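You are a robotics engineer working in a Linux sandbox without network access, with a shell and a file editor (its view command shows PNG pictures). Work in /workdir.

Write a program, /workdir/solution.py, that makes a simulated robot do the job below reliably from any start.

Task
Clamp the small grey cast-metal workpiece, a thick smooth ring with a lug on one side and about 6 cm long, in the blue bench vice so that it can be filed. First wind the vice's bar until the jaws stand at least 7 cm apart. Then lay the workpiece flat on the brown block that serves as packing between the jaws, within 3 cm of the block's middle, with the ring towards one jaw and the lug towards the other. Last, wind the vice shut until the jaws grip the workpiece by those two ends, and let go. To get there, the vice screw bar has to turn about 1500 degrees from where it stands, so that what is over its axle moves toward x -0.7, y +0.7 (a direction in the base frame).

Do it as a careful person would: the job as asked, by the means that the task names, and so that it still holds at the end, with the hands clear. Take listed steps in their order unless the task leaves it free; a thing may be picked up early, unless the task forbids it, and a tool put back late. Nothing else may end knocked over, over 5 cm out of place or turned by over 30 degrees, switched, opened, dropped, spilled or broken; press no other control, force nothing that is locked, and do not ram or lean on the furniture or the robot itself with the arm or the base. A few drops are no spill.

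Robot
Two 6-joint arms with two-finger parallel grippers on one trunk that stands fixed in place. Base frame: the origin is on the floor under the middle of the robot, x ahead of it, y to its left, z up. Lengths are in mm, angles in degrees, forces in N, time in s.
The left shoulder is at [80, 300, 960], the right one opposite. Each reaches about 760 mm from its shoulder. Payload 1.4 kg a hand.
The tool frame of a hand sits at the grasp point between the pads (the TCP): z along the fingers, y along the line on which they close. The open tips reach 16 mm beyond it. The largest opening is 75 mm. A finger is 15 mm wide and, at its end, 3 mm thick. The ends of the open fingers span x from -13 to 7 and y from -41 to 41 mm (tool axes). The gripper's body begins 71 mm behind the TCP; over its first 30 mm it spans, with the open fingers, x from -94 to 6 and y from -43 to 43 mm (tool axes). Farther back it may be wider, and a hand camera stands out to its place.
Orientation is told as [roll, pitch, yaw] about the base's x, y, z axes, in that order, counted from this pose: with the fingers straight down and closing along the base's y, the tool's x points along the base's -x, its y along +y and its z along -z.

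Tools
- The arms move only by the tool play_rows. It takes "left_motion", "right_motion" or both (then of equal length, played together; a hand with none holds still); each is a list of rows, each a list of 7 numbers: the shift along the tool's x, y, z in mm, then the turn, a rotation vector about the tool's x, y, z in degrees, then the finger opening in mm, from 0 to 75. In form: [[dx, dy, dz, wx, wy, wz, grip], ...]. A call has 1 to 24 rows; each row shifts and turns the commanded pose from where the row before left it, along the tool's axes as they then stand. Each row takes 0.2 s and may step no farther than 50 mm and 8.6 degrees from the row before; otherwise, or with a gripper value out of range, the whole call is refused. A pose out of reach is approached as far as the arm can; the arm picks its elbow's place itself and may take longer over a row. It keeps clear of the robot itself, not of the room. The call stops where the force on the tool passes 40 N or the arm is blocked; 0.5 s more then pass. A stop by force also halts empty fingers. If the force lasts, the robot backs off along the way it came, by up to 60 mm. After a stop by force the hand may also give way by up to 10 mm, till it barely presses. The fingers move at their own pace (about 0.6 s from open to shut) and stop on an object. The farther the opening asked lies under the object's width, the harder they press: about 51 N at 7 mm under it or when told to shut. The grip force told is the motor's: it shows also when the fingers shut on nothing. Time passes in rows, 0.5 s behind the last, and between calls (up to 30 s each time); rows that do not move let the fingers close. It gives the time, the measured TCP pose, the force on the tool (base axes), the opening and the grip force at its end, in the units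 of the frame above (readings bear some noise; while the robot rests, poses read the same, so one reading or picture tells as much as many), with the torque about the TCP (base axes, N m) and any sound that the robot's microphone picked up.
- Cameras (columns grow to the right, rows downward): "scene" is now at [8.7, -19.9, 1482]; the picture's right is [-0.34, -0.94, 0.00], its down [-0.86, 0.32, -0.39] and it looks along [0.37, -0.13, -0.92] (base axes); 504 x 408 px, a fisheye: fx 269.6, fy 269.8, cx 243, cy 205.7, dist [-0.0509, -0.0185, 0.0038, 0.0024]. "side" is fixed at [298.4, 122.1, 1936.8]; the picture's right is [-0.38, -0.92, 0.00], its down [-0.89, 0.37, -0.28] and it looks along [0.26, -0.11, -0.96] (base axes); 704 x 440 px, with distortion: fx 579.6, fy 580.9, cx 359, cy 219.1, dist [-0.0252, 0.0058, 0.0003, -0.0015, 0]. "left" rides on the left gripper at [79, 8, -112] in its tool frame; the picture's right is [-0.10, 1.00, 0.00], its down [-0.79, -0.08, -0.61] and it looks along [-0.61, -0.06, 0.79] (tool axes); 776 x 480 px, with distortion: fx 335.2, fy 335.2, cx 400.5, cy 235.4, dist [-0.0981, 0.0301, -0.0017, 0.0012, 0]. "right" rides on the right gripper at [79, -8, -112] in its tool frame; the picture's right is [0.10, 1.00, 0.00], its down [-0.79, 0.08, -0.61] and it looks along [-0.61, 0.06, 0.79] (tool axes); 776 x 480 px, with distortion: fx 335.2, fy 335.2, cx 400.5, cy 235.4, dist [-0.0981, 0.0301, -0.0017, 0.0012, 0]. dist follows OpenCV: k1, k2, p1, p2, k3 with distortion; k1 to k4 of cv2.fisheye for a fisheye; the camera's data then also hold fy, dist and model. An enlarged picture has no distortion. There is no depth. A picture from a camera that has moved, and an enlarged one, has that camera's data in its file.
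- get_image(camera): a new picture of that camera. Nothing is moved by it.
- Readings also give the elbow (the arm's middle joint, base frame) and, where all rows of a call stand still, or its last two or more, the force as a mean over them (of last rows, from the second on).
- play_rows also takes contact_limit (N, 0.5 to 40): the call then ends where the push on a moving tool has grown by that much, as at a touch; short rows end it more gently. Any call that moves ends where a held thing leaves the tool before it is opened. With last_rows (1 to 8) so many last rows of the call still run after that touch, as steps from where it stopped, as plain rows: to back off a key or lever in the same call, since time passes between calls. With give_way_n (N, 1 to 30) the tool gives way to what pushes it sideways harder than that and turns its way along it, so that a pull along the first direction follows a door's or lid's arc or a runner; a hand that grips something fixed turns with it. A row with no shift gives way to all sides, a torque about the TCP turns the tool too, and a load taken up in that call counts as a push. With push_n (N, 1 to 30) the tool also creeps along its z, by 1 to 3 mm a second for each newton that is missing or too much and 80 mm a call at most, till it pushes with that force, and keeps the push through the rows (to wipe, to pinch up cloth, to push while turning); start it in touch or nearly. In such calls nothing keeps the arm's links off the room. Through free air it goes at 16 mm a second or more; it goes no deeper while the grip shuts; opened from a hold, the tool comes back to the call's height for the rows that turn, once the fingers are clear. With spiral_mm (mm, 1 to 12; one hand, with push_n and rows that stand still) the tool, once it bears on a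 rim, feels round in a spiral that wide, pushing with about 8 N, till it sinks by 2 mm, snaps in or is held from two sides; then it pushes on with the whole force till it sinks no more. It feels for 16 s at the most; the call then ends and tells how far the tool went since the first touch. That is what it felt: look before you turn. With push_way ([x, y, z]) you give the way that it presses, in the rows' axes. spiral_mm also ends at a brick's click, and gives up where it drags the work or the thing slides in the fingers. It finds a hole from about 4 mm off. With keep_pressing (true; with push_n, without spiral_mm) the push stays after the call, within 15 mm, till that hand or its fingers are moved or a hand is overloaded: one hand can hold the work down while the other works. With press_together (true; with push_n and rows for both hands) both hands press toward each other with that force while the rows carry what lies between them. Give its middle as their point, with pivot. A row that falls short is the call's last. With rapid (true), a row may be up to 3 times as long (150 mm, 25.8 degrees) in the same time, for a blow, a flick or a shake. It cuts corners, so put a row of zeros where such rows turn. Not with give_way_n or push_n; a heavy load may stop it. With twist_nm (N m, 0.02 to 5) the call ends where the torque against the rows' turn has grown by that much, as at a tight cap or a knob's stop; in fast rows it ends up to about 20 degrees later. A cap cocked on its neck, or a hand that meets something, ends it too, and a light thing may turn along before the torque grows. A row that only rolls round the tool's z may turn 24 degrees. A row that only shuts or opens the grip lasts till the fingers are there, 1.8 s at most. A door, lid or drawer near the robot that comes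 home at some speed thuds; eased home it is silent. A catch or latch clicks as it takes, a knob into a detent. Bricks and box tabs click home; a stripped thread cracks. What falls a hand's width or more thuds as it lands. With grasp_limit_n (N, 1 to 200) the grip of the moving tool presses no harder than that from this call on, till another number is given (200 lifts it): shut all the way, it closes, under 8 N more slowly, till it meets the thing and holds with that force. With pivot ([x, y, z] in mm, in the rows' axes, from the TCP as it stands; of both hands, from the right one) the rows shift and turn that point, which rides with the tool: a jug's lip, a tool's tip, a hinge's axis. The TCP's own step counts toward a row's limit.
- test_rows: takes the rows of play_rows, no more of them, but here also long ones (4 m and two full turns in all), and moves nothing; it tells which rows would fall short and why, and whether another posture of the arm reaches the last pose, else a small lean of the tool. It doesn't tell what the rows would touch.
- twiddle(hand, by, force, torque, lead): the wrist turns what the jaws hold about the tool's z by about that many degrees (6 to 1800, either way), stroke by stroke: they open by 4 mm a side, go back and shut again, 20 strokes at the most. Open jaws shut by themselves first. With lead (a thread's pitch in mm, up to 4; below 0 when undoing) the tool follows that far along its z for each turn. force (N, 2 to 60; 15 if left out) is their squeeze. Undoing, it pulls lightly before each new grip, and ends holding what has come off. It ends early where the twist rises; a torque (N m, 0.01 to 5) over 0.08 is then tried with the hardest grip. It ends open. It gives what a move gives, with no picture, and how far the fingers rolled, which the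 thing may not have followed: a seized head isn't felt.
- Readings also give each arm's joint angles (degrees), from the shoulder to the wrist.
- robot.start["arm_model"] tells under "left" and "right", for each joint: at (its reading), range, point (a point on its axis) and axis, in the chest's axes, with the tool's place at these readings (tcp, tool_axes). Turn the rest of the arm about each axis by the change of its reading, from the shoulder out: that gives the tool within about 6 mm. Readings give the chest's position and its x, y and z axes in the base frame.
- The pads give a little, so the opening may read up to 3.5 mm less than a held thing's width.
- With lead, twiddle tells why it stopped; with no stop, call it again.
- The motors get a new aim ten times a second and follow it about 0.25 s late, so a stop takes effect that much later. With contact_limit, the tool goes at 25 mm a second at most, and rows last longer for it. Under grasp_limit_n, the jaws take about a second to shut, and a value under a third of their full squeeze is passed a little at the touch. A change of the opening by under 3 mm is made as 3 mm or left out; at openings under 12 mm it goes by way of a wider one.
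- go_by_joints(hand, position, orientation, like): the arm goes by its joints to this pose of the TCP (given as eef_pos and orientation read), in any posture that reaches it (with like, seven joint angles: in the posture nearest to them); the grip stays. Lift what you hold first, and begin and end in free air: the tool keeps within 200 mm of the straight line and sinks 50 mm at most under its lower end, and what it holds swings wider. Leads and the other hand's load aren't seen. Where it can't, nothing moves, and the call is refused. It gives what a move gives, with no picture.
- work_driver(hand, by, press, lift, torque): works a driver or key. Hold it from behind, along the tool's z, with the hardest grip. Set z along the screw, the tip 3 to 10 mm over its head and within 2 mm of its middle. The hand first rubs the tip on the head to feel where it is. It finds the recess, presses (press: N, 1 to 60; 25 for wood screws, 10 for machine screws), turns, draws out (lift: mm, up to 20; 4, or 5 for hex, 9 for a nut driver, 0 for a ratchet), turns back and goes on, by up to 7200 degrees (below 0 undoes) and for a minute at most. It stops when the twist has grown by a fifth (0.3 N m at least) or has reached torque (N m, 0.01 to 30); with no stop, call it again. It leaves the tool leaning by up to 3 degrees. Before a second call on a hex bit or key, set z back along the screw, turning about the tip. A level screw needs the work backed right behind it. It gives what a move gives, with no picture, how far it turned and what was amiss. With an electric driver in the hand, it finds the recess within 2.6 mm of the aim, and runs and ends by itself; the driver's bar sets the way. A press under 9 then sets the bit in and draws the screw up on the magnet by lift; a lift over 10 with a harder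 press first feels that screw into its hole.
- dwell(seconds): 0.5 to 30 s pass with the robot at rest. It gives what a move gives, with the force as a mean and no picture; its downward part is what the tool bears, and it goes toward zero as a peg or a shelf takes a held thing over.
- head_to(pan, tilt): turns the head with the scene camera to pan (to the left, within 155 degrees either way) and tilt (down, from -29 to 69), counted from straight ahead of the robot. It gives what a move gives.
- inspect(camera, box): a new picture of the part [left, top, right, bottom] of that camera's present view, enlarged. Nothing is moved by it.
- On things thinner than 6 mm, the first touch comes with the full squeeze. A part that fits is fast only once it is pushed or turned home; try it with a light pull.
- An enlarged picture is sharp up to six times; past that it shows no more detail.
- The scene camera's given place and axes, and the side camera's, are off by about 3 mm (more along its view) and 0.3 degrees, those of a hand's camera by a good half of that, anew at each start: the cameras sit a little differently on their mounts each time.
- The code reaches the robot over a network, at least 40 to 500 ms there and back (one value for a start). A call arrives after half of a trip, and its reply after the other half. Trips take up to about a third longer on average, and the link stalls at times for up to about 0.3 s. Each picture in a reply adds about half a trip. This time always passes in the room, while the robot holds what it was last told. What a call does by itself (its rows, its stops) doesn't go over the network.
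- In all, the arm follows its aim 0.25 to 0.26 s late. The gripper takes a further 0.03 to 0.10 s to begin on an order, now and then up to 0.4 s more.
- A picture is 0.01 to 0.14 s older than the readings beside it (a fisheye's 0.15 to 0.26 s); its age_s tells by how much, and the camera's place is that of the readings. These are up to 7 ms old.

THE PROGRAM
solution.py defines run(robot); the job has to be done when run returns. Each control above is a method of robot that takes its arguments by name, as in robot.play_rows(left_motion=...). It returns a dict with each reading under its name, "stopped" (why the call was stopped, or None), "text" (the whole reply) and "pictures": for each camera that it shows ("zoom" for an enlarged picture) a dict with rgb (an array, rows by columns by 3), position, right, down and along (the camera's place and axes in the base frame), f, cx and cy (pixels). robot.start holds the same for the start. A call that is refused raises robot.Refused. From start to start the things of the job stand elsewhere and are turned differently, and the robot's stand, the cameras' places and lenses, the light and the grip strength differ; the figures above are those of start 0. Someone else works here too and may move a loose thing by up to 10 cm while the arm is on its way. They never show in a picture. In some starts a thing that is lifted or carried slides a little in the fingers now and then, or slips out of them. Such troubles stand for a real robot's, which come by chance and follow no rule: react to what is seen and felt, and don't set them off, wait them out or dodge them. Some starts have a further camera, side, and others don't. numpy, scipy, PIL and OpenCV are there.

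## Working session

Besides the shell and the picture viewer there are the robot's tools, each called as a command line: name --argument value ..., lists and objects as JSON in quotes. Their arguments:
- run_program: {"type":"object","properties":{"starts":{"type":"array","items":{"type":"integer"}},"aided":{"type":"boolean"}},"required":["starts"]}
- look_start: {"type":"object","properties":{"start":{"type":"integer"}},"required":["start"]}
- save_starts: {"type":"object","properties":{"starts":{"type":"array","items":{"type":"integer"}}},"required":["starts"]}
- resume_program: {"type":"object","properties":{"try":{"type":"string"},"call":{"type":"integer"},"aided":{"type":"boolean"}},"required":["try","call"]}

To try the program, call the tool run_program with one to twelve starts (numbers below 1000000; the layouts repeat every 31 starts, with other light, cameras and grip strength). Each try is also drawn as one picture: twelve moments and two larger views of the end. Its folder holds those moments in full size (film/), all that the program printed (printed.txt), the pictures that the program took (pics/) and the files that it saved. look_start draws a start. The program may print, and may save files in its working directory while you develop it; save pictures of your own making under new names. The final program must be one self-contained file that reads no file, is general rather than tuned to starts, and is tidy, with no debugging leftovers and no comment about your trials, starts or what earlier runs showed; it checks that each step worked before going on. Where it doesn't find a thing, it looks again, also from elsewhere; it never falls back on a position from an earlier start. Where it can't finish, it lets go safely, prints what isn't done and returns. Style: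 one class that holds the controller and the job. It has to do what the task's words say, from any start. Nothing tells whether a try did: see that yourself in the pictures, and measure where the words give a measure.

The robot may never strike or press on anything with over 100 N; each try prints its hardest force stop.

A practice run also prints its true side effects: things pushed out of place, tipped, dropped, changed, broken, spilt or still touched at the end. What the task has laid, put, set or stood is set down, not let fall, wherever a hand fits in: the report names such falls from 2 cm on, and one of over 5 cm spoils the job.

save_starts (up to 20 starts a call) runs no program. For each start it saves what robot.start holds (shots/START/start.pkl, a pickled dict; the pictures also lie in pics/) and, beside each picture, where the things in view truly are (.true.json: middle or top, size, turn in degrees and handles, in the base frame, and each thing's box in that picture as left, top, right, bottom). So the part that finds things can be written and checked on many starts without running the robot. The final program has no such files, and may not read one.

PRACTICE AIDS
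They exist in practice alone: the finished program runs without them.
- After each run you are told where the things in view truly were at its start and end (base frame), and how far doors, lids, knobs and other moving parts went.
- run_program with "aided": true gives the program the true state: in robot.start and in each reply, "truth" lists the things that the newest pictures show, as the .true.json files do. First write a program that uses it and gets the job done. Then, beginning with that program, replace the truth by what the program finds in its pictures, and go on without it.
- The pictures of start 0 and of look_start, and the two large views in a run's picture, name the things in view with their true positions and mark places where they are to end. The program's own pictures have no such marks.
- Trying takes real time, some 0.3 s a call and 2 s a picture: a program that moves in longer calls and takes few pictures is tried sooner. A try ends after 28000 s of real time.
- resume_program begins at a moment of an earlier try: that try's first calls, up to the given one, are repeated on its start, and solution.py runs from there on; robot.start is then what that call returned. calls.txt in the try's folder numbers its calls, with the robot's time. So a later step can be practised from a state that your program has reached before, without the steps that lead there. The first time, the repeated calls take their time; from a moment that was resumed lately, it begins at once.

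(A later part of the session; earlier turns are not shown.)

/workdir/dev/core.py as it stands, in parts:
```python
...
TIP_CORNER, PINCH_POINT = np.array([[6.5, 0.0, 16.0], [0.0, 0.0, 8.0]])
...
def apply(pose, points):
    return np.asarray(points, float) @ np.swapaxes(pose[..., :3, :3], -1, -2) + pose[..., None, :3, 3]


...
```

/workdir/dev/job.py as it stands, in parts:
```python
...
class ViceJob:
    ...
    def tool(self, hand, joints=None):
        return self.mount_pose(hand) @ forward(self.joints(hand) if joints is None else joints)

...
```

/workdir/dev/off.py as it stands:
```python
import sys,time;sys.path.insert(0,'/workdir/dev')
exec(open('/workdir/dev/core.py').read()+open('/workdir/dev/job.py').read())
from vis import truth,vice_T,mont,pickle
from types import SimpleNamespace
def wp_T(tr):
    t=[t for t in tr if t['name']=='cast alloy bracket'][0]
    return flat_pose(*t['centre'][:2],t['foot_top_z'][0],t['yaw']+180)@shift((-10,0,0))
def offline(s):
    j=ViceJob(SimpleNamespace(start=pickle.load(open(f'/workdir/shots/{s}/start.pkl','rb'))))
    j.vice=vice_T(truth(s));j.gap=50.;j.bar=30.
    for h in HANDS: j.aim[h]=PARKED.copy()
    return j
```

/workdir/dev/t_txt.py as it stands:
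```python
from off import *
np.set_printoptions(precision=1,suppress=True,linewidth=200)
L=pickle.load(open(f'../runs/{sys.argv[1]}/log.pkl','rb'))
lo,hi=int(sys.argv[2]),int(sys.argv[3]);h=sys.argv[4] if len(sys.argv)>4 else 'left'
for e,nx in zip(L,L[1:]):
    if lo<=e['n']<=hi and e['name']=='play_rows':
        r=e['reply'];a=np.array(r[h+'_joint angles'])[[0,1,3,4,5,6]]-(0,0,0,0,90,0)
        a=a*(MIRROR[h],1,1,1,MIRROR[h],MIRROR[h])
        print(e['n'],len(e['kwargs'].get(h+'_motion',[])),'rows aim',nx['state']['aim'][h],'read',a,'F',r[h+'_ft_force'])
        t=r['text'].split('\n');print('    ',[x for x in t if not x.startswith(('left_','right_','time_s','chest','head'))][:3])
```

```bash
cd /workdir/dev && python3 t_txt.py 019_start20 119 152 | cut -c1-250 | grep -v "^ *\[\"left joints"; python3 - <<'E'
from off import *
L=pickle.load(open('../runs/019_start20/log.pkl','rb'))
print(L[135]['reply']['text'][:900])
E
grep -v "hand fit" ../runs/019_start20/trace.txt | grep "^#13[0-9] " | cut -c1-170
```

```text
119 9 rows aim [-58.6  43.1  95.2 -32.4 -38.4  82.4] read [-63.9  54.9  70.6  -1.6 -53.7  77.7] F [-6.7, 22.5, -7.0]
120 6 rows aim [-64.2  57.1  66.7   4.8 -57.7  76.9] read [-64.2  57.1  66.7   4.8 -57.7  76.9] F [-1.1, 2.4, -1.2]
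     ['left hand out of reach, approached as far as the arm can: row 2 (row 2: the arm would meet the other arm; short by 7.0 mm and 1.0 degrees)', "left joints allow a turn about the tool's z of: [40.0, -200.0]", 'stops so far: 1, the hardest at 40 
121 9 rows aim [-69.9  47.8  70.9  16.  -62.2  69.9] read [-69.4  47.4  72.3  11.9 -59.6  71.3] F [3.4, -10.2, -0.7]
122 17 rows aim [  0.8 -29.5 102.7  74.9  -0.2   0.3] read [  5.2 -28.4 106.3  69.6   4.8   4.4] F [1.4, -2.1, 2.6]
124 2 rows aim [  0.8 -29.5 102.7  74.9  -0.2   0.3] read [  5.2 -28.4 106.3  69.6   4.8   4.4] F [0.4, -1.1, 0.9]
125 18 rows aim [-63.6  39.3 101.3 -33.8 -43.3  80.9] read [-63.5  38.9 101.  -35.9 -41.3  80.2] F [-0.9, 1.0, 1.3]
127 4 rows aim [-63.7  54.8 101.5 -49.3 -43.3  80.7] read [-63.7  54.8 100.  -49.7 -41.6  79.7] F [-4.3, 5.4, 4.9]
129 4 rows aim [-62.7  49.1 108.4 -50.1 -43.9  82. ] read [-62.7  50.8 106.4 -50.8 -41.7  81. ] F [3.0, -5.2, -5.1]
130 2 rows aim [-62.7  47.3 109.  -49.6 -44.4  82.1] read [-62.7  49.2 107.3 -51.1 -41.9  81.2] F [0.6, -1.2, -2.0]
131 4 rows aim [-57.7  50.5 102.4 -47.2 -39.5  83.8] read [-57.8  50.7 101.2 -48.8 -37.7  82.5] F [-5.5, 6.2, 3.5]
132 5 rows aim [-58.8  43.3  95.2 -33.5 -38.4  82.2] read [-58.3  44.7  95.1 -35.1 -36.8  81.8] F [1.1, -1.2, -3.7]
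133 2 rows aim [-60.8  47.3  83.4 -25.3 -40.4  81.6] read [-60.2  47.1  86.  -21.6 -46.   80.2] F [-14.7, 21.8, -0.7]
134 4 rows aim [-61.3  47.3  81.4 -26.9 -38.7  82. ] read [-60.3  47.6  85.1 -21.2 -46.8  79.9] F [-16.5, 23.1, -2.6]
135 5 rows aim [-61.5  46.8  80.3 -29.1 -36.7  82.5] read [-60.3  47.5  84.9 -20.9 -46.6  80. ] F [-20.0, 28.9, -4.1]
136 5 rows aim [-60.   47.1  86.5 -20.4 -46.2  80.1] read [-60.   47.1  86.5 -20.4 -46.2  80.1] F [-2.3, 4.3, 0.5]
137 9 rows aim [-65.4  35.   95.6 -15.1 -51.2  77. ] read [-65.   35.1  95.8 -18.  -48.9  77.6] F [3.2, -5.7, -1.4]
138 16 rows aim [  0.8 -29.5 102.9  73.8  -0.    0.2] read [  5.  -28.9 106.1  68.8   4.9   4.4] F [2.4, 0.4, 3.6]
140 2 rows aim [  0.8 -29.5 102.9  73.8  -0.    0.2] read [  5.1 -28.9 106.1  68.8   4.9   4.5] F [1.5, -0.5, 2.6]
141 18 rows aim [-63.7  39.5 101.7 -35.2 -43.2  80.7] read [-63.7  38.4 101.8 -36.9 -41.6  80.2] F [0.6, -0.8, 2.0]
143 4 rows aim [-63.7  55.  101.6 -49.9 -43.5  80.7] read [-63.9  54.5 101.1 -51.  -41.8  80.5] F [-2.8, 5.4, 3.2]
145 4 rows aim [-62.4  49.1 108.1 -49.5 -43.9  81.3] read [-62.7  50.3 106.6 -51.3 -42.1  81. ] F [1.6, -5.7, -5.7]
146 1 rows aim [-62.4  47.3 109.1 -48.7 -44.   81.3] read [-62.5  48.4 107.8 -50.9 -42.1  81. ] F [0.9, -4.2, -2.7]
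147 4 rows aim [-57.4  50.4 102.4 -46.3 -39.1  83.1] read [-57.6  50.2 101.5 -48.2 -37.7  82.6] F [-2.6, 3.6, 2.7]
148 5 rows aim [-59.   43.4  94.7 -33.2 -38.6  82.2] read [-58.5  44.3  95.2 -35.5 -36.5  82.2] F [0.3, 1.0, -3.2]
149 2 rows aim [-61.2  48.5  81.5 -24.6 -40.8  81.5] read [-60.6  47.5  85.  -21.6 -47.6  80.5] F [-13.9, 22.1, -0.4]
150 4 rows aim [-61.6  48.2  79.9 -26.6 -38.6  82. ] read [-60.7  47.7  84.1 -20.4 -48.2  80.2] F [-12.4, 15.5, -2.8]
151 5 rows aim [-60.4  47.2  86.3 -20.8 -47.5  80.6] read [-60.4  47.2  86.3 -20.8 -47.5  80.6] F [-1.6, 2.7, -0.5]
152 9 rows aim [-65.9  35.3  95.1 -15.3 -52.6  77.4] read [-65.4  35.2  95.5 -18.  -50.2  78.3] F [2.5, -4.9, -2.1]
time_s: 236.1
left_eef_pos: [476.5, -122.5, 944.7]
left_orientation: [74.0, 7.1, -103.4]
left_ft_force: [-2.3, 4.3, 0.5]
left_torque: [0.1, 0.0, 0.05]
left_finger_gap: 0.0
left_finger_force: 0.0
left_joint angles: [60.0, 47.1, 0.0, 86.5, -20.4, 136.2, -80.1]
left_elbow: [167.2, 114.9, 1139.9]
right_eef_pos: [264.7, -304.0, 1080.8]
right_orientation: [-1.5, -32.1, 1.3]
right_ft_force: [0.0, -0.9, -0.9]
right_torque: [0.01, 0.03, 0.04]
right_finger_gap: 49.6
right_finger_force: 0.1
right_joint angles: [-0.3, -29.2, 0.0, 105.3, 71.9, 90.6, -1.3]
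right_elbow: [-49.0, -299.0, 1190.0]
left joints allow a turn about the tool's z of: [30.0, -200.0]
chest position: [-0.1, 0.2, 960.0]
chest axes: [[1.0, 0.0, 0.0], [0.0, 1.0, 0.0], [0.0, 0.0, 1.0]]
head pan, tilt: [-6.3, 43.7]
stops so far: 2, the hardest at 40 N
stopped in row 5 (left hand): the force on the tool passed its limit at 40 N (the read
#130 t=226 approach: [-0.2, -0. , -0.8, -0.2, -0.2, -0.3], push, [-4.6, 3.4, 0.6], true, [-19.9, -17. , 92. , 180. , 18. , 0. ]
#132 t=230 push_bar: by -73 ff -0.00 felt 0.08 finger 45 bar 204 gap 61.5 R 56 x 3.7, [3534.4, 58.9], [-4.7, 2.4, 0.3]
#133 t=231 push_bar: by -40 ff -0.00 felt -0.32 finger 42 bar 204 gap 61.5 R 55 x 1.3, [3533.4, 58.9], [ 5.2, -6.7, 1.3]
#134 t=232 push_bar: by -40 ff -0.16 felt -0.49 finger 41 bar 204 gap 61.5 R 55 x 1.8, [3532.5, 58.9], [ 7. , -9.6, 2.6]
#135 t=234 push_bar: by -40 ff -0.33 felt -0.66 finger 40 bar 203 gap 61.5 R 55 x 2.0, [3531.9, 58.9], [ 8.6, -12.1, 4.2]
#139 t=243 measure_vice: 61.5, 21.0, [3531.4, 58.9]
```

```bash
cd /workdir/dev && python3 t_txt.py 019_start16 44 88 | cut -c1-250 | grep -v "^ *\[\"left joints"; cat t_hook.py | head -40
```

```text
44 2 rows aim [  0.3 -30.2 104.3  74.5   0.6   1. ] read [  0.3 -30.3 104.   74.2   0.4   1.2] F [0.4, -1.4, -0.4]
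45 12 rows aim [-23.9  44.4  69.3  13.  -13.5  -8. ] read [-24.1  44.3  69.   13.9 -13.4  -8. ] F [-3.4, 1.2, 1.1]
47 4 rows aim [-23.1  53.   57.   16.2 -12.9  -7.6] read [-23.4  52.1  58.2  15.5 -13.1  -7.9] F [-13.8, 5.3, -1.5]
48 3 rows aim [-22.6  61.1  43.7  21.8 -12.4  -6.9] read [-22.7  60.6  43.8  21.7 -12.9  -7.6] F [-15.2, 5.9, -1.1]
49 2 rows aim [-22.4  68.6  31.2  26.7 -11.7  -6.4] read [-22.2  67.5  32.6  25.8 -11.9  -7. ] F [-15.5, 6.6, -1.2]
50 1 rows aim [-22.6  69.2  30.1  27.4 -12.1  -6.5] read [-22.5  68.1  31.3  26.4 -12.   -7.1] F [2.1, -0.1, 1.4]
51 1 rows aim [-22.6  69.1  30.4  27.4 -12.4  -6.4] read [-22.6  68.7  30.   27.5 -12.5  -7. ] F [-8.0, 3.7, 0.4]
52 3 rows aim [-22.6  70.4  30.2  27.5 -12.4  -6.4] read [-22.5  70.   30.   27.4 -12.4  -6.7] F [-14.2, 5.8, -0.2]
53 6 rows aim [-22.6  71.3  30.4  29.1 -12.3  -6.4] read [-22.5  71.4  28.3  29.5 -12.4  -6.7] F [2.7, -0.2, 1.4]
54 15 rows aim [-32.5  55.4  60.7  16.3 -20.3 -12.3] read [-32.   55.7  60.1  14.7 -21.1 -11.8] F [11.8, -4.5, 0.2]
55 2 rows aim [-32.5  54.6  60.3  14.9 -20.5 -12.3] read [-32.5  55.7  60.1  14.7 -21.1 -12.2] F [5.0, -3.1, -0.7]
56 5 rows aim [-32.5  51.3  60.1  14.7 -21.1 -12.2] read [-32.5  53.   59.7  14.9 -21.2 -12.5] F [0.0, 1.2, -4.2]
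57 13 rows aim [  0.3 -30.5 104.5  75.3   0.6   1.1] read [ -1.3 -30.3 104.5  74.2  -0.6  -0.6] F [1.0, -2.2, -0.9]
60 2 rows aim [  0.3 -30.5 104.5  75.3   0.6   1.1] read [ -1.3 -30.4 104.6  74.2  -0.6  -0.6] F [0.4, -2.0, 1.9]
61 12 rows aim [-25.7  44.6  70.1  11.6 -18.6 -10.5] read [-25.9  44.6  69.5  12.8 -18.5 -10.4] F [-10.0, 5.0, -1.2]
63 4 rows aim [-24.5  53.1  57.9  14.3 -17.8 -10. ] read [-25.   52.5  58.1  14.3 -18.5 -10.4] F [-8.8, 3.7, 0.0]
64 3 rows aim [-23.6  60.9  45.8  19.  -16.5  -9.1] read [-23.9  60.3  45.9  18.9 -17.3  -9.6] F [-9.7, 3.8, -0.4]
65 3 rows aim [-23.1  68.7  32.4  24.4 -16.1  -8.9] read [-23.2  68.4  31.6  24.7 -16.8  -9.6] F [-11.4, 6.1, -1.8]
66 1 rows aim [-23.4  68.4  33.4  23.8 -16.1  -8.6] read [-23.4  68.6  31.9  24.5 -16.7  -9.4] F [2.3, -2.1, 1.5]
67 1 rows aim [-23.4  67.8  34.2  23.4 -16.2  -8.6] read [-23.4  68.6  31.9  24.5 -16.7  -9.4] F [-5.6, 3.0, -1.8]
68 1 rows aim [-23.5  67.3  35.   23.  -16.3  -8.6] read [-23.6  68.4  33.8  23.5 -16.6  -9. ] F [9.0, -3.4, 0.2]
69 3 rows aim [-23.5  68.5  34.9  23.1 -16.3  -8.6] read [-23.6  68.   36.1  22.4 -16.5  -9. ] F [-5.0, 0.7, -0.7]
70 6 rows aim [-23.5  69.3  35.2  24.7 -16.2  -8.5] read [-23.7  68.5  35.8  23.5 -16.5  -8.7] F [-4.2, 2.3, 0.7]
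71 15 rows aim [-33.5  54.8  62.5  13.7 -24.4 -14.4] read [-33.2  55.8  61.4  12.4 -25.6 -14. ] F [7.2, -2.6, 1.2]
72 2 rows aim [-33.5  54.1  62.1  12.3 -24.7 -14.4] read [-33.4  55.6  61.5  12.4 -24.9 -14.3] F [-1.1, -0.1, -2.2]
73 4 rows aim [-33.4  51.2  61.5  12.4 -24.9 -14.3] read [-33.5  52.6  61.6  12.3 -25.  -14.5] F [1.0, -0.4, -2.3]
74 13 rows aim [  0.3 -30.6 104.5  75.5   0.5   1. ] read [ -1.  -31.1 104.3  75.2  -0.4  -0.2] F [-0.6, -2.3, -0.3]
77 2 rows aim [  0.3 -30.6 104.5  75.5   0.5   1. ] read [ -0.9 -31.1 104.3  75.3  -0.3  -0.2] F [0.2, -1.0, 2.3]
78 12 rows aim [-25.6  44.6  69.9  11.9 -18.7 -10.6] read [-25.7  44.   70.8  12.2 -18.9 -10.5] F [-2.6, 0.8, 0.1]
80 4 rows aim [-24.5  53.5  56.7  15.2 -17.8 -10.1] read [-24.8  53.   57.3  14.6 -18.1 -10.3] F [-13.8, 5.7, -1.7]
81 3 rows aim [-23.5  60.6  45.7  19.7 -17.1  -9.4] read [-24.   59.4  47.4  18.5 -17.7  -9.8] F [-11.1, 4.2, -1.3]
82 3 rows aim [-22.9  70.3  28.6  26.7 -16.3  -9. ] read [-23.1  70.8  28.   26.5 -16.7  -9.4] F [8.0, -3.6, 0.6]
83 1 rows aim [-23.1  67.8  32.5  24.9 -16.5  -8.9] read [-23.2  69.6  31.4  26.  -16.7  -9.4] F [2.1, -1.8, 0.0]
84 3 rows aim [-23.1  68.9  32.5  24.9 -16.5  -8.9] read [-23.3  69.   32.5  25.1 -16.8  -9.4] F [-12.8, 6.1, -1.1]
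85 6 rows aim [-23.1  69.7  33.   26.4 -16.4  -8.9] read [-23.3  69.4  33.   26.1 -16.6  -9.2] F [-6.7, 2.9, -0.4]
86 15 rows aim [-33.3  54.5  61.7  14.9 -24.8 -14.8] read [-33.1  55.5  60.9  14.6 -25.1 -14.7] F [4.5, -1.1, 0.5]
87 2 rows aim [-33.3  53.8  61.2  13.5 -25.1 -14.8] read [-33.3  55.2  60.9  14.2 -25.1 -14.9] F [5.6, -2.8, -2.7]
88 4 rows aim [-33.3  50.8  60.9  14.2 -25.1 -14.9] read [-33.5  52.5  60.2  14.7 -25.5 -15. ] F [-4.8, 2.9, -2.9]
from t_plan import *
np.set_printoptions(precision=1,suppress=True,linewidth=200)
TIPS=corners((-5,6.5),(-3,3),(16,))
for s in (4,5,17,21,23):
    j=prepared(s);print(s,j.piece[:3,3],heading(j.piece[:3,0]))
    for hand in HANDS:
        out=unit((j.piece[:3,3]-j.mount_pose(hand)[:3,3])*(1,1,0));az=heading(out)
        G=corners(np.arange(-40,41,4),np.arange(30,77,2),np.arange(-105,106,15))
        R=hand_turn(az+G[:,0],G[:,1],G[:,2])
        tip=TIPS[(R@TIPS.T)[:,2].argmin(1)]
        keel=unit(np.c_[np.where(tip[:,0]<0,-10/12,0),np.sign(tip[:,1])/3,-np.ones(len(G))])
        slope=np.degrees(np.arcsin((R@keel[:,:,None])[:,2,0]))
        for f in (-9,-6,-3,0):
            depth=np.clip(np.tan(np.radians(slope))*(f+11),0,8)
            P=frame(R,j.piece[:3,3]+out*f+np.outer(18-depth,UP)-(R@tip[:,:,None])[...,0])
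            J=j.solve(hand,P);ok=j.room_in_joints(hand,J)>0.01
            if not ok.any(): continue
            cl=np.full(len(G),-99.);cl[ok]=j.clearance(hand,J[ok],0.,j.fixtures())
            for need in (2,6):
                sc=np.where(cl>need,slope,-99);k=sc.argmax()
                if sc[k]>-99: print('   ',hand,'az %.0f'%az,'f',f,'need',need,G[k],'slope %.1f clear %.1f'%(slope[k],cl[k]),'elbow %.0f'%J[k,2])
```

View /workdir/runs/019_start16/film.png

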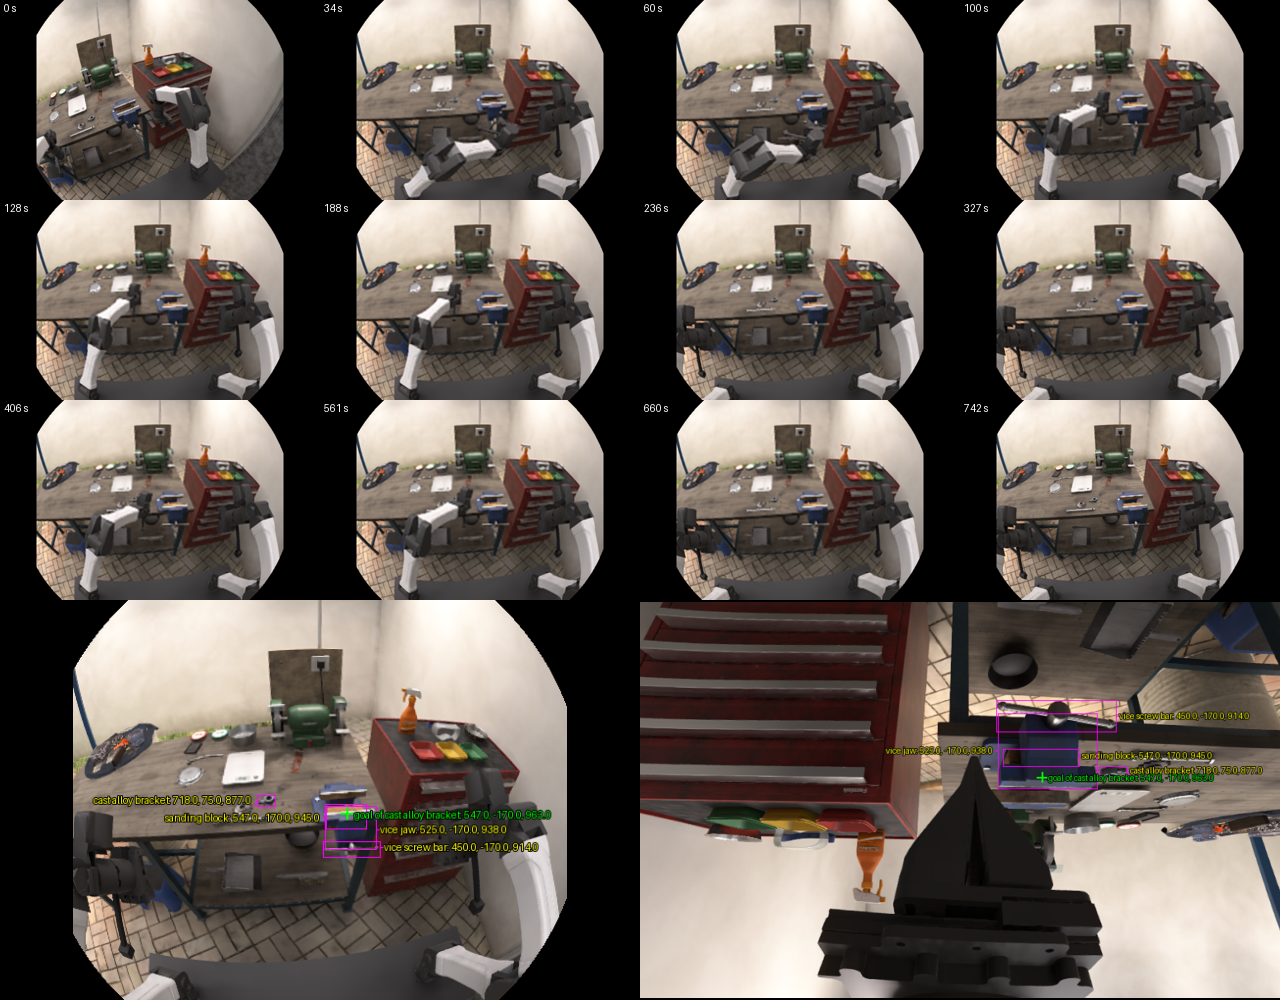

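```bash
cd /workdir/dev && cat > t_tip.py <<'E'
from off import *
np.set_printoptions(precision=1,suppress=True,linewidth=200)
L=pickle.load(open(f'../runs/{sys.argv[1]}/log.pkl','rb'));lo,hi=int(sys.argv[2]),int(sys.argv[3]);h=sys.argv[4] if len(sys.argv)>4 else 'left'
j=offline(1)
for e,nx in zip(L,L[1:]):
    if lo<=e['n']<=hi and e['name']=='play_rows':
        vars(j).update(nx['state']);j.reading=e['reply']
        T=j.tool(h);A=j.tool(h,j.aim[h]+j.error[h][:6])
        print(e['n'],'tip',apply(T,[TIP_CORNER])[0],'aim',apply(A,[TIP_CORNER])[0],'piece',j.piece[:3,3],'z',T[:3,2]*100,'x',T[:3,0]*100)
E
python3 t_tip.py 019_start16 45 90; python3 t_tip.py 019_start17 50 63
```

```text
45 tip [ 43.7 241.5  55. ] aim [ 45.9 242.8  54.6] piece [118.2 233.    0. ] z [ 83.5 -11.5 -53.7] x [-53.2   7.6 -84.3]
47 tip [ 77.5 235.5  46.7] aim [ 79.9 237.4  43.6] piece [118.2 233.    0. ] z [ 85.3 -11.9 -50.9] x [-50.5   5.7 -86.1]
48 tip [101.  234.   38.7] aim [100.5 234.3  32.7] piece [118.2 233.    0. ] z [ 85.1 -11.1 -51.3] x [-51.    5.8 -85.8]
49 tip [115.4 231.7  29.3] aim [114.4 229.9  23. ] piece [118.2 233.    0. ] z [ 85.  -12.1 -51.2] x [-50.9   6.3 -85.9]
50 tip [115.2 228.   30.2] aim [114.  227.8  22.8] piece [118.2 233.    0. ] z [ 85.1 -12.4 -51.1] x [-50.7   6.3 -86. ]
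51 tip [114.8 228.6  29.5] aim [113.6 229.4  21.6] piece [118.2 233.    0. ] z [ 84.9 -11.5 -51.6] x [-51.1   6.8 -85.7]
52 tip [114.  230.3  14.2] aim [112.3 230.    7.9] piece [118.2 233.    0. ] z [ 83.9 -11.1 -53.3] x [-52.7   7.9 -84.6]
53 tip [110.5 231.7   3.7] aim [105.4 232.4  -9. ] piece [118.2 233.    0. ] z [ 82.3 -10.5 -55.8] x [-55.1   8.9 -82.9]
54 tip [ 34.8 169.9  -1.8] aim [ 25.5 166.3  -7.3] piece [118.2 233.    0. ] z [ 83.1  -9.  -55. ] x [-54.2   9.8 -83.5]
55 tip [ 32.1 164.5  -1.8] aim [ 32.1 162.9   7.9] piece [118.2 233.    0. ] z [ 83.   -9.8 -55. ] x [-54.2   9.6 -83.5]
56 tip [ 36.2 161.9  30.7] aim [ 36.7 161.5  47. ] piece [ 38. 166.   0.] z [ 85.3 -11.1 -51.1] x [-50.6   6.7 -86. ]
57 tip [-329.4  469.2  206.9] aim [-334.3  473.2  205.6] piece [ 38. 166.   0.] z [ 58.6   0.2 -81. ] x [-81.   -0.6 -58.6]
60 tip [-329.8  469.2  206.7] aim [-334.3  473.2  205.6] piece [120.  232.7   0. ] z [ 58.6   0.2 -81. ] x [-81.   -0.6 -58.6]
61 tip [ 44.8 235.5  54.8] aim [ 47.2 237.6  54.8] piece [120.  232.7   0. ] z [ 85.8  -6.  -51. ] x [-50.8   4.1 -86. ]
63 tip [ 78.3 231.2  48.5] aim [ 80.2 234.7  42.9] piece [120.  232.7   0. ] z [ 87.6  -5.6 -48. ] x [-47.9   2.1 -87.7]
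64 tip [101.2 231.7  36.5] aim [101.5 234.   29.6] piece [120.  232.7   0. ] z [ 87.2  -5.9 -48.6] x [-48.5   2.7 -87.4]
65 tip [119.5 231.2  31.1] aim [118.  231.1  22.1] piece [120.  232.7   0. ] z [ 87.4  -5.8 -48.2] x [-48.1   1.9 -87.6]
66 tip [118.2 229.   27. ] aim [116.  228.6  19.9] piece [120.  232.7   0. ] z [ 87.2  -6.2 -48.6] x [-48.6   2.6 -87.4]
67 tip [118.2 229.   27. ] aim [115.5 228.5  21.8] piece [120.  232.7   0. ] z [ 87.2  -6.2 -48.6] x [-48.6   2.6 -87.4]
68 tip [115.3 227.6  18. ] aim [114.9 228.3  23.7] piece [120.  232.7   0. ] z [ 86.6  -6.4 -49.7] x [-49.5   3.9 -86.8]
69 tip [112.3 228.6   8.7] aim [113.5 228.9  10. ] piece [120.  232.7   0. ] z [ 85.9  -6.3 -50.8] x [-50.6   4.4 -86.1]
70 tip [108.9 229.    1.5] aim [106.7 231.3  -7.2] piece [120.  232.7   0. ] z [ 84.8  -6.  -52.6] x [-52.4   5.8 -85. ]
71 tip [ 34.1 168.5  -3.3] aim [ 25.2 165.4  -5.2] piece [120.  232.7   0. ] z [ 85.5  -4.  -51.8] x [-51.5   6.3 -85.5]
72 tip [ 32.4 164.2  -2.3] aim [ 31.5 162.1  10. ] piece [120.  232.7   0. ] z [ 85.3  -5.5 -51.9] x [-51.7   5.9 -85.4]
73 tip [ 35.3 161.   30.8] aim [ 37.  161.1  46.5] piece [ 38. 166.   0.] z [ 87.5  -7.  -48. ] x [-47.9   3.1 -87.7]
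74 tip [-333.7  470.4  208.7] aim [-334.5  473.4  205.3] piece [ 38. 166.   0.] z [ 58.8   0.1 -80.9] x [-80.9  -0.1 -58.8]
77 tip [-334.1  470.4  208.5] aim [-334.5  473.4  205.3] piece [120.7 234.3   0. ] z [ 58.7   0.  -81. ] x [-81.   -0.2 -58.7]
78 tip [ 43.8 240.3  53.1] aim [ 47.8 239.   54.8] piece [120.7 234.3   0. ] z [ 86.   -5.2 -50.8] x [-50.7   3.9 -86.1]
80 tip [ 80.4 231.5  47.3] aim [ 81.5 234.6  43.7] piece [120.7 234.3   0. ] z [ 87.5  -6.2 -48. ] x [-48.    2.1 -87.7]
81 tip [ 98.6 232.7  36.4] aim [100.9 236.   31.4] piece [120.7 234.3   0. ] z [ 87.2  -5.5 -48.7] x [-48.6   2.5 -87.3]
82 tip [121.7 231.6  23.4] aim [120.8 233.7  24.1] piece [120.7 234.3   0. ] z [ 87.   -5.8 -49. ] x [-48.9   2.5 -87.2]
83 tip [115.2 233.   13.3] aim [117.6 232.7  29.9] piece [120.7 234.3   0. ] z [ 85.6  -5.4 -51.4] x [-51.2   3.6 -85.8]
84 tip [115.2 232.   15.1] aim [116.3 233.3  16.1] piece [120.7 234.3   0. ] z [ 86.   -5.5 -50.8] x [-50.7   3.5 -86.1]
85 tip [110.3 233.7   3.2] aim [109.5 235.6  -1.1] piece [120.7 234.3   0. ] z [ 84.3  -5.2 -53.5] x [-53.3   4.9 -84.5]
86 tip [ 30.7 169.7  -3.8] aim [ 27.3 168.2   0.9] piece [120.7 234.3   0. ] z [ 84.2  -4.2 -53.7] x [-53.5   6.1 -84.3]
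87 tip [ 31.1 166.5   0.7] aim [ 33.7 164.9  16.1] piece [120.7 234.3   0. ] z [ 84.8  -4.9 -52.8] x [-52.6   5.4 -84.9]
88 tip [ 34.4 162.9  34.6] aim [ 35.5 163.6  49.5] piece [ 38. 166.   0.] z [ 87.   -5.9 -48.9] x [-48.8   3.  -87.2]
89 tip [-333.5  469.5  205.3] aim [-334.6  473.5  205. ] piece [ 38. 166.   0.] z [ 58.4   0.  -81.2] x [-81.2  -0.8 -58.4]
50 tip [157.9 196.2  55.7] aim [158.8 191.4  55.7] piece [191.7 126.7  -0. ] z [ 40.9 -71.5 -56.7] x [ -5.   60.3 -79.6]
52 tip [175.1 166.2  42.4] aim [172.1 163.8  37.7] piece [191.7 126.7  -0. ] z [ 42.8 -70.7 -56.3] x [ -4.   60.8 -79.3]
53 tip [185.  146.6  36.1] aim [180.7 144.4  28.3] piece [191.7 126.7  -0. ] z [ 41.6 -72.3 -55.2] x [ -3.4  59.5 -80.3]
54 tip [189.6 124.7  28.5] aim [189.8 126.3  21.1] piece [191.7 126.7  -0. ] z [ 40.4 -73.5 -54.4] x [ -2.4  58.6 -81. ]
55 tip [193. 128.  21.] aim [194.2 130.   21.5] piece [191.7 126.7  -0. ] z [ 40.6 -73.1 -54.9] x [ -2.9  59.  -80.7]
56 tip [192.  128.7  23.9] aim [195.3 130.5  29.4] piece [191.7 126.7  -0. ] z [ 40.7 -72.6 -55.3] x [ -3.3  59.4 -80.4]
57 tip [194.3 129.2  26.1] aim [197.3 130.3  34.4] piece [191.7 126.7  -0. ] z [ 41.1 -72.9 -54.7] x [ -3.1  58.9 -80.8]
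58 tip [194.8 127.9  29.9] aim [196.5 131.4  20.6] piece [191.7 126.7  -0. ] z [ 41.2 -73.4 -54. ] x [ -2.8  58.2 -81.3]
59 tip [193.5 132.3  14.1] aim [191.  138.2   1.1] piece [191.7 126.7  -0. ] z [ 40.2 -72.2 -56.3] x [ -4.6  59.8 -80. ]
60 tip [168.7 296.7  11.4] aim [166.  303.2   5.6] piece [191.7 126.7  -0. ] z [ 39.5 -71.6 -57.5] x [ -6.1  60.5 -79.4]
61 tip [165.5 310.7  11.4] aim [163.9 316.9   5.9] piece [191.7 126.7  -0. ] z [ 39.4 -71.3 -57.9] x [ -6.4  60.8 -79.2]
62 tip [167.3 310.7  12.7] aim [170.7 310.6  20.6] piece [191.7 126.7  -0. ] z [ 39.8 -71.9 -56.9] x [ -5.5  60.1 -79.8]
63 tip [170.1 308.   54.4] aim [171.1 307.6  61.6] piece [166. 306.  -0.] z [ 43.2 -74.4 -51. ] x [ -0.4  56.3 -82.6]
```

```bash
cd /workdir/dev && grep -A3 "^#43 \|^#59 " ../runs/019_start16/trace.txt | cut -c1-220; grep "sight_vice" ../runs/019_start16/trace.txt | head -4 | cut -c1-150; cat t_over.py; OMP_NUM_THREADS=1 python3 t_over.py ../runs/019_start16 46
```

```text
#43 t=74 plan_move: inf, l [118.2 233. 0. ] az92 t10 l4, l [-48.6 0. 92. ] az0 t10 l4, 0.0
   hand fit: found 0.69 cam miss [-1.6  3.9  6.5 -0.2 -0.   0.6] tcp miss [ 5.1 -3.9  4.6] sigma [5.9 7.8 2.8 1.1 1.  1.3]
#46 t=85 sight_vice: left, [-0.7, 0.5, 0.5, -5.2, -0.8, -1.1, -3.3, 1.3, 0.3]
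   track: ring 1.00 lug 0.65 [-0.9 -4.5  1.7  0.1 -0.1 -0.5]
--
#59 t=106 plan_move: inf, l [120. 232.7 0. ] az95 t10 l4, l [-48.6 0. 92. ] az0 t10 l4, 0.0
   hand fit: found 0.68 cam miss [-2.1  3.   3.3  0.2 -0.2  0.9] tcp miss [ 2.6 -4.2  2.5] sigma [5.8 7.8 2.7 1.1 0.9 1.3]
#62 t=117 sight_vice: left, [-0.5, 0.6, 0.5, -5.5, -0.6, -1. , -4.3, 1.6, -0.4]
   track: ring 0.96 lug 0.62 [-0.4 -4.3  0.7  0.  -0.1 -0.1]
#13 t=21 sight_vice: left, [-0.4, -0.2, 0.8, -4.4, 0.6, -1. , -4.6, 2.4, -0.9]
#15 t=23 sight_vice: left, [-0.5, 0.2, 0.7, -4.5, -0.6, -1. , -5.7, 0.6, -1.1]
#46 t=85 sight_vice: left, [-0.7, 0.5, 0.5, -5.2, -0.8, -1.1, -3.3, 1.3, 0.3]
#62 t=117 sight_vice: left, [-0.5, 0.6, 0.5, -5.5, -0.6, -1. , -4.3, 1.6, -0.4]
"""t_over.py run n... : hand pictures with the model drawn as the job believed after the picture"""
from off import *
np.set_printoptions(precision=1,suppress=True,linewidth=200)
def job_at(L,n):
    e=[e for e in L if e['n']==n][0]
    j=offline(0);vars(j).update(e['state']);return j,e
def draw(img,view,camera,pieces,col):
    ed=outline(pieces,camera[:3,3],1.5)
    P=apply(inverse(camera),ed['point']);ok=P[:,2]>15
    for p in project(view,P[ok]).astype(int): cv2.circle(img,tuple(p.tolist()),0,col,-1)
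if __name__=='__main__':
    L=pickle.load(open(sys.argv[1]+'/log.pkl','rb'));ims=[]
    for n in map(int,sys.argv[2:]):
        j,e=job_at(L,n);hand=e['kwargs']['camera']
        j.robot=SimpleNamespace(get_image=lambda camera:e['reply'])
        view,on_tool=j.hand_view(hand)
        img=view['rgb'].copy()
        draw(img,view,j.tool(hand)@on_tool,j.fixtures(),(255,0,0))
        nx=[x for x in L if x['n']==n+1]
        if nx: j.error=nx[0]['state']['error']
        draw(img,view,j.tool(hand)@on_tool,j.fixtures(),(0,255,0))
        if j.piece is not None:
            pose=j.piece if j.held[hand] is None else j.tool(hand)@j.held[hand]
            draw(img,view,j.tool(hand)@on_tool,placed(WORKPIECE,pose),(255,255,0))
        tip=project(view,apply(inverse(on_tool),[(6.5,0,16),(-5,0,16)])).astype(int)
        for p in tip: cv2.circle(img,tuple(p.tolist()),2,(255,0,255),-1)
        ims.append(img)
    while len(ims)%2 and len(ims)>1: ims.append(0*ims[0])
    out=ims[0] if len(ims)==1 else np.vstack([np.hstack(ims[k:k+2]) for k in range(0,len(ims),2)])
    cv2.imwrite('/workdir/v/over.png',out[...,::-1])
```

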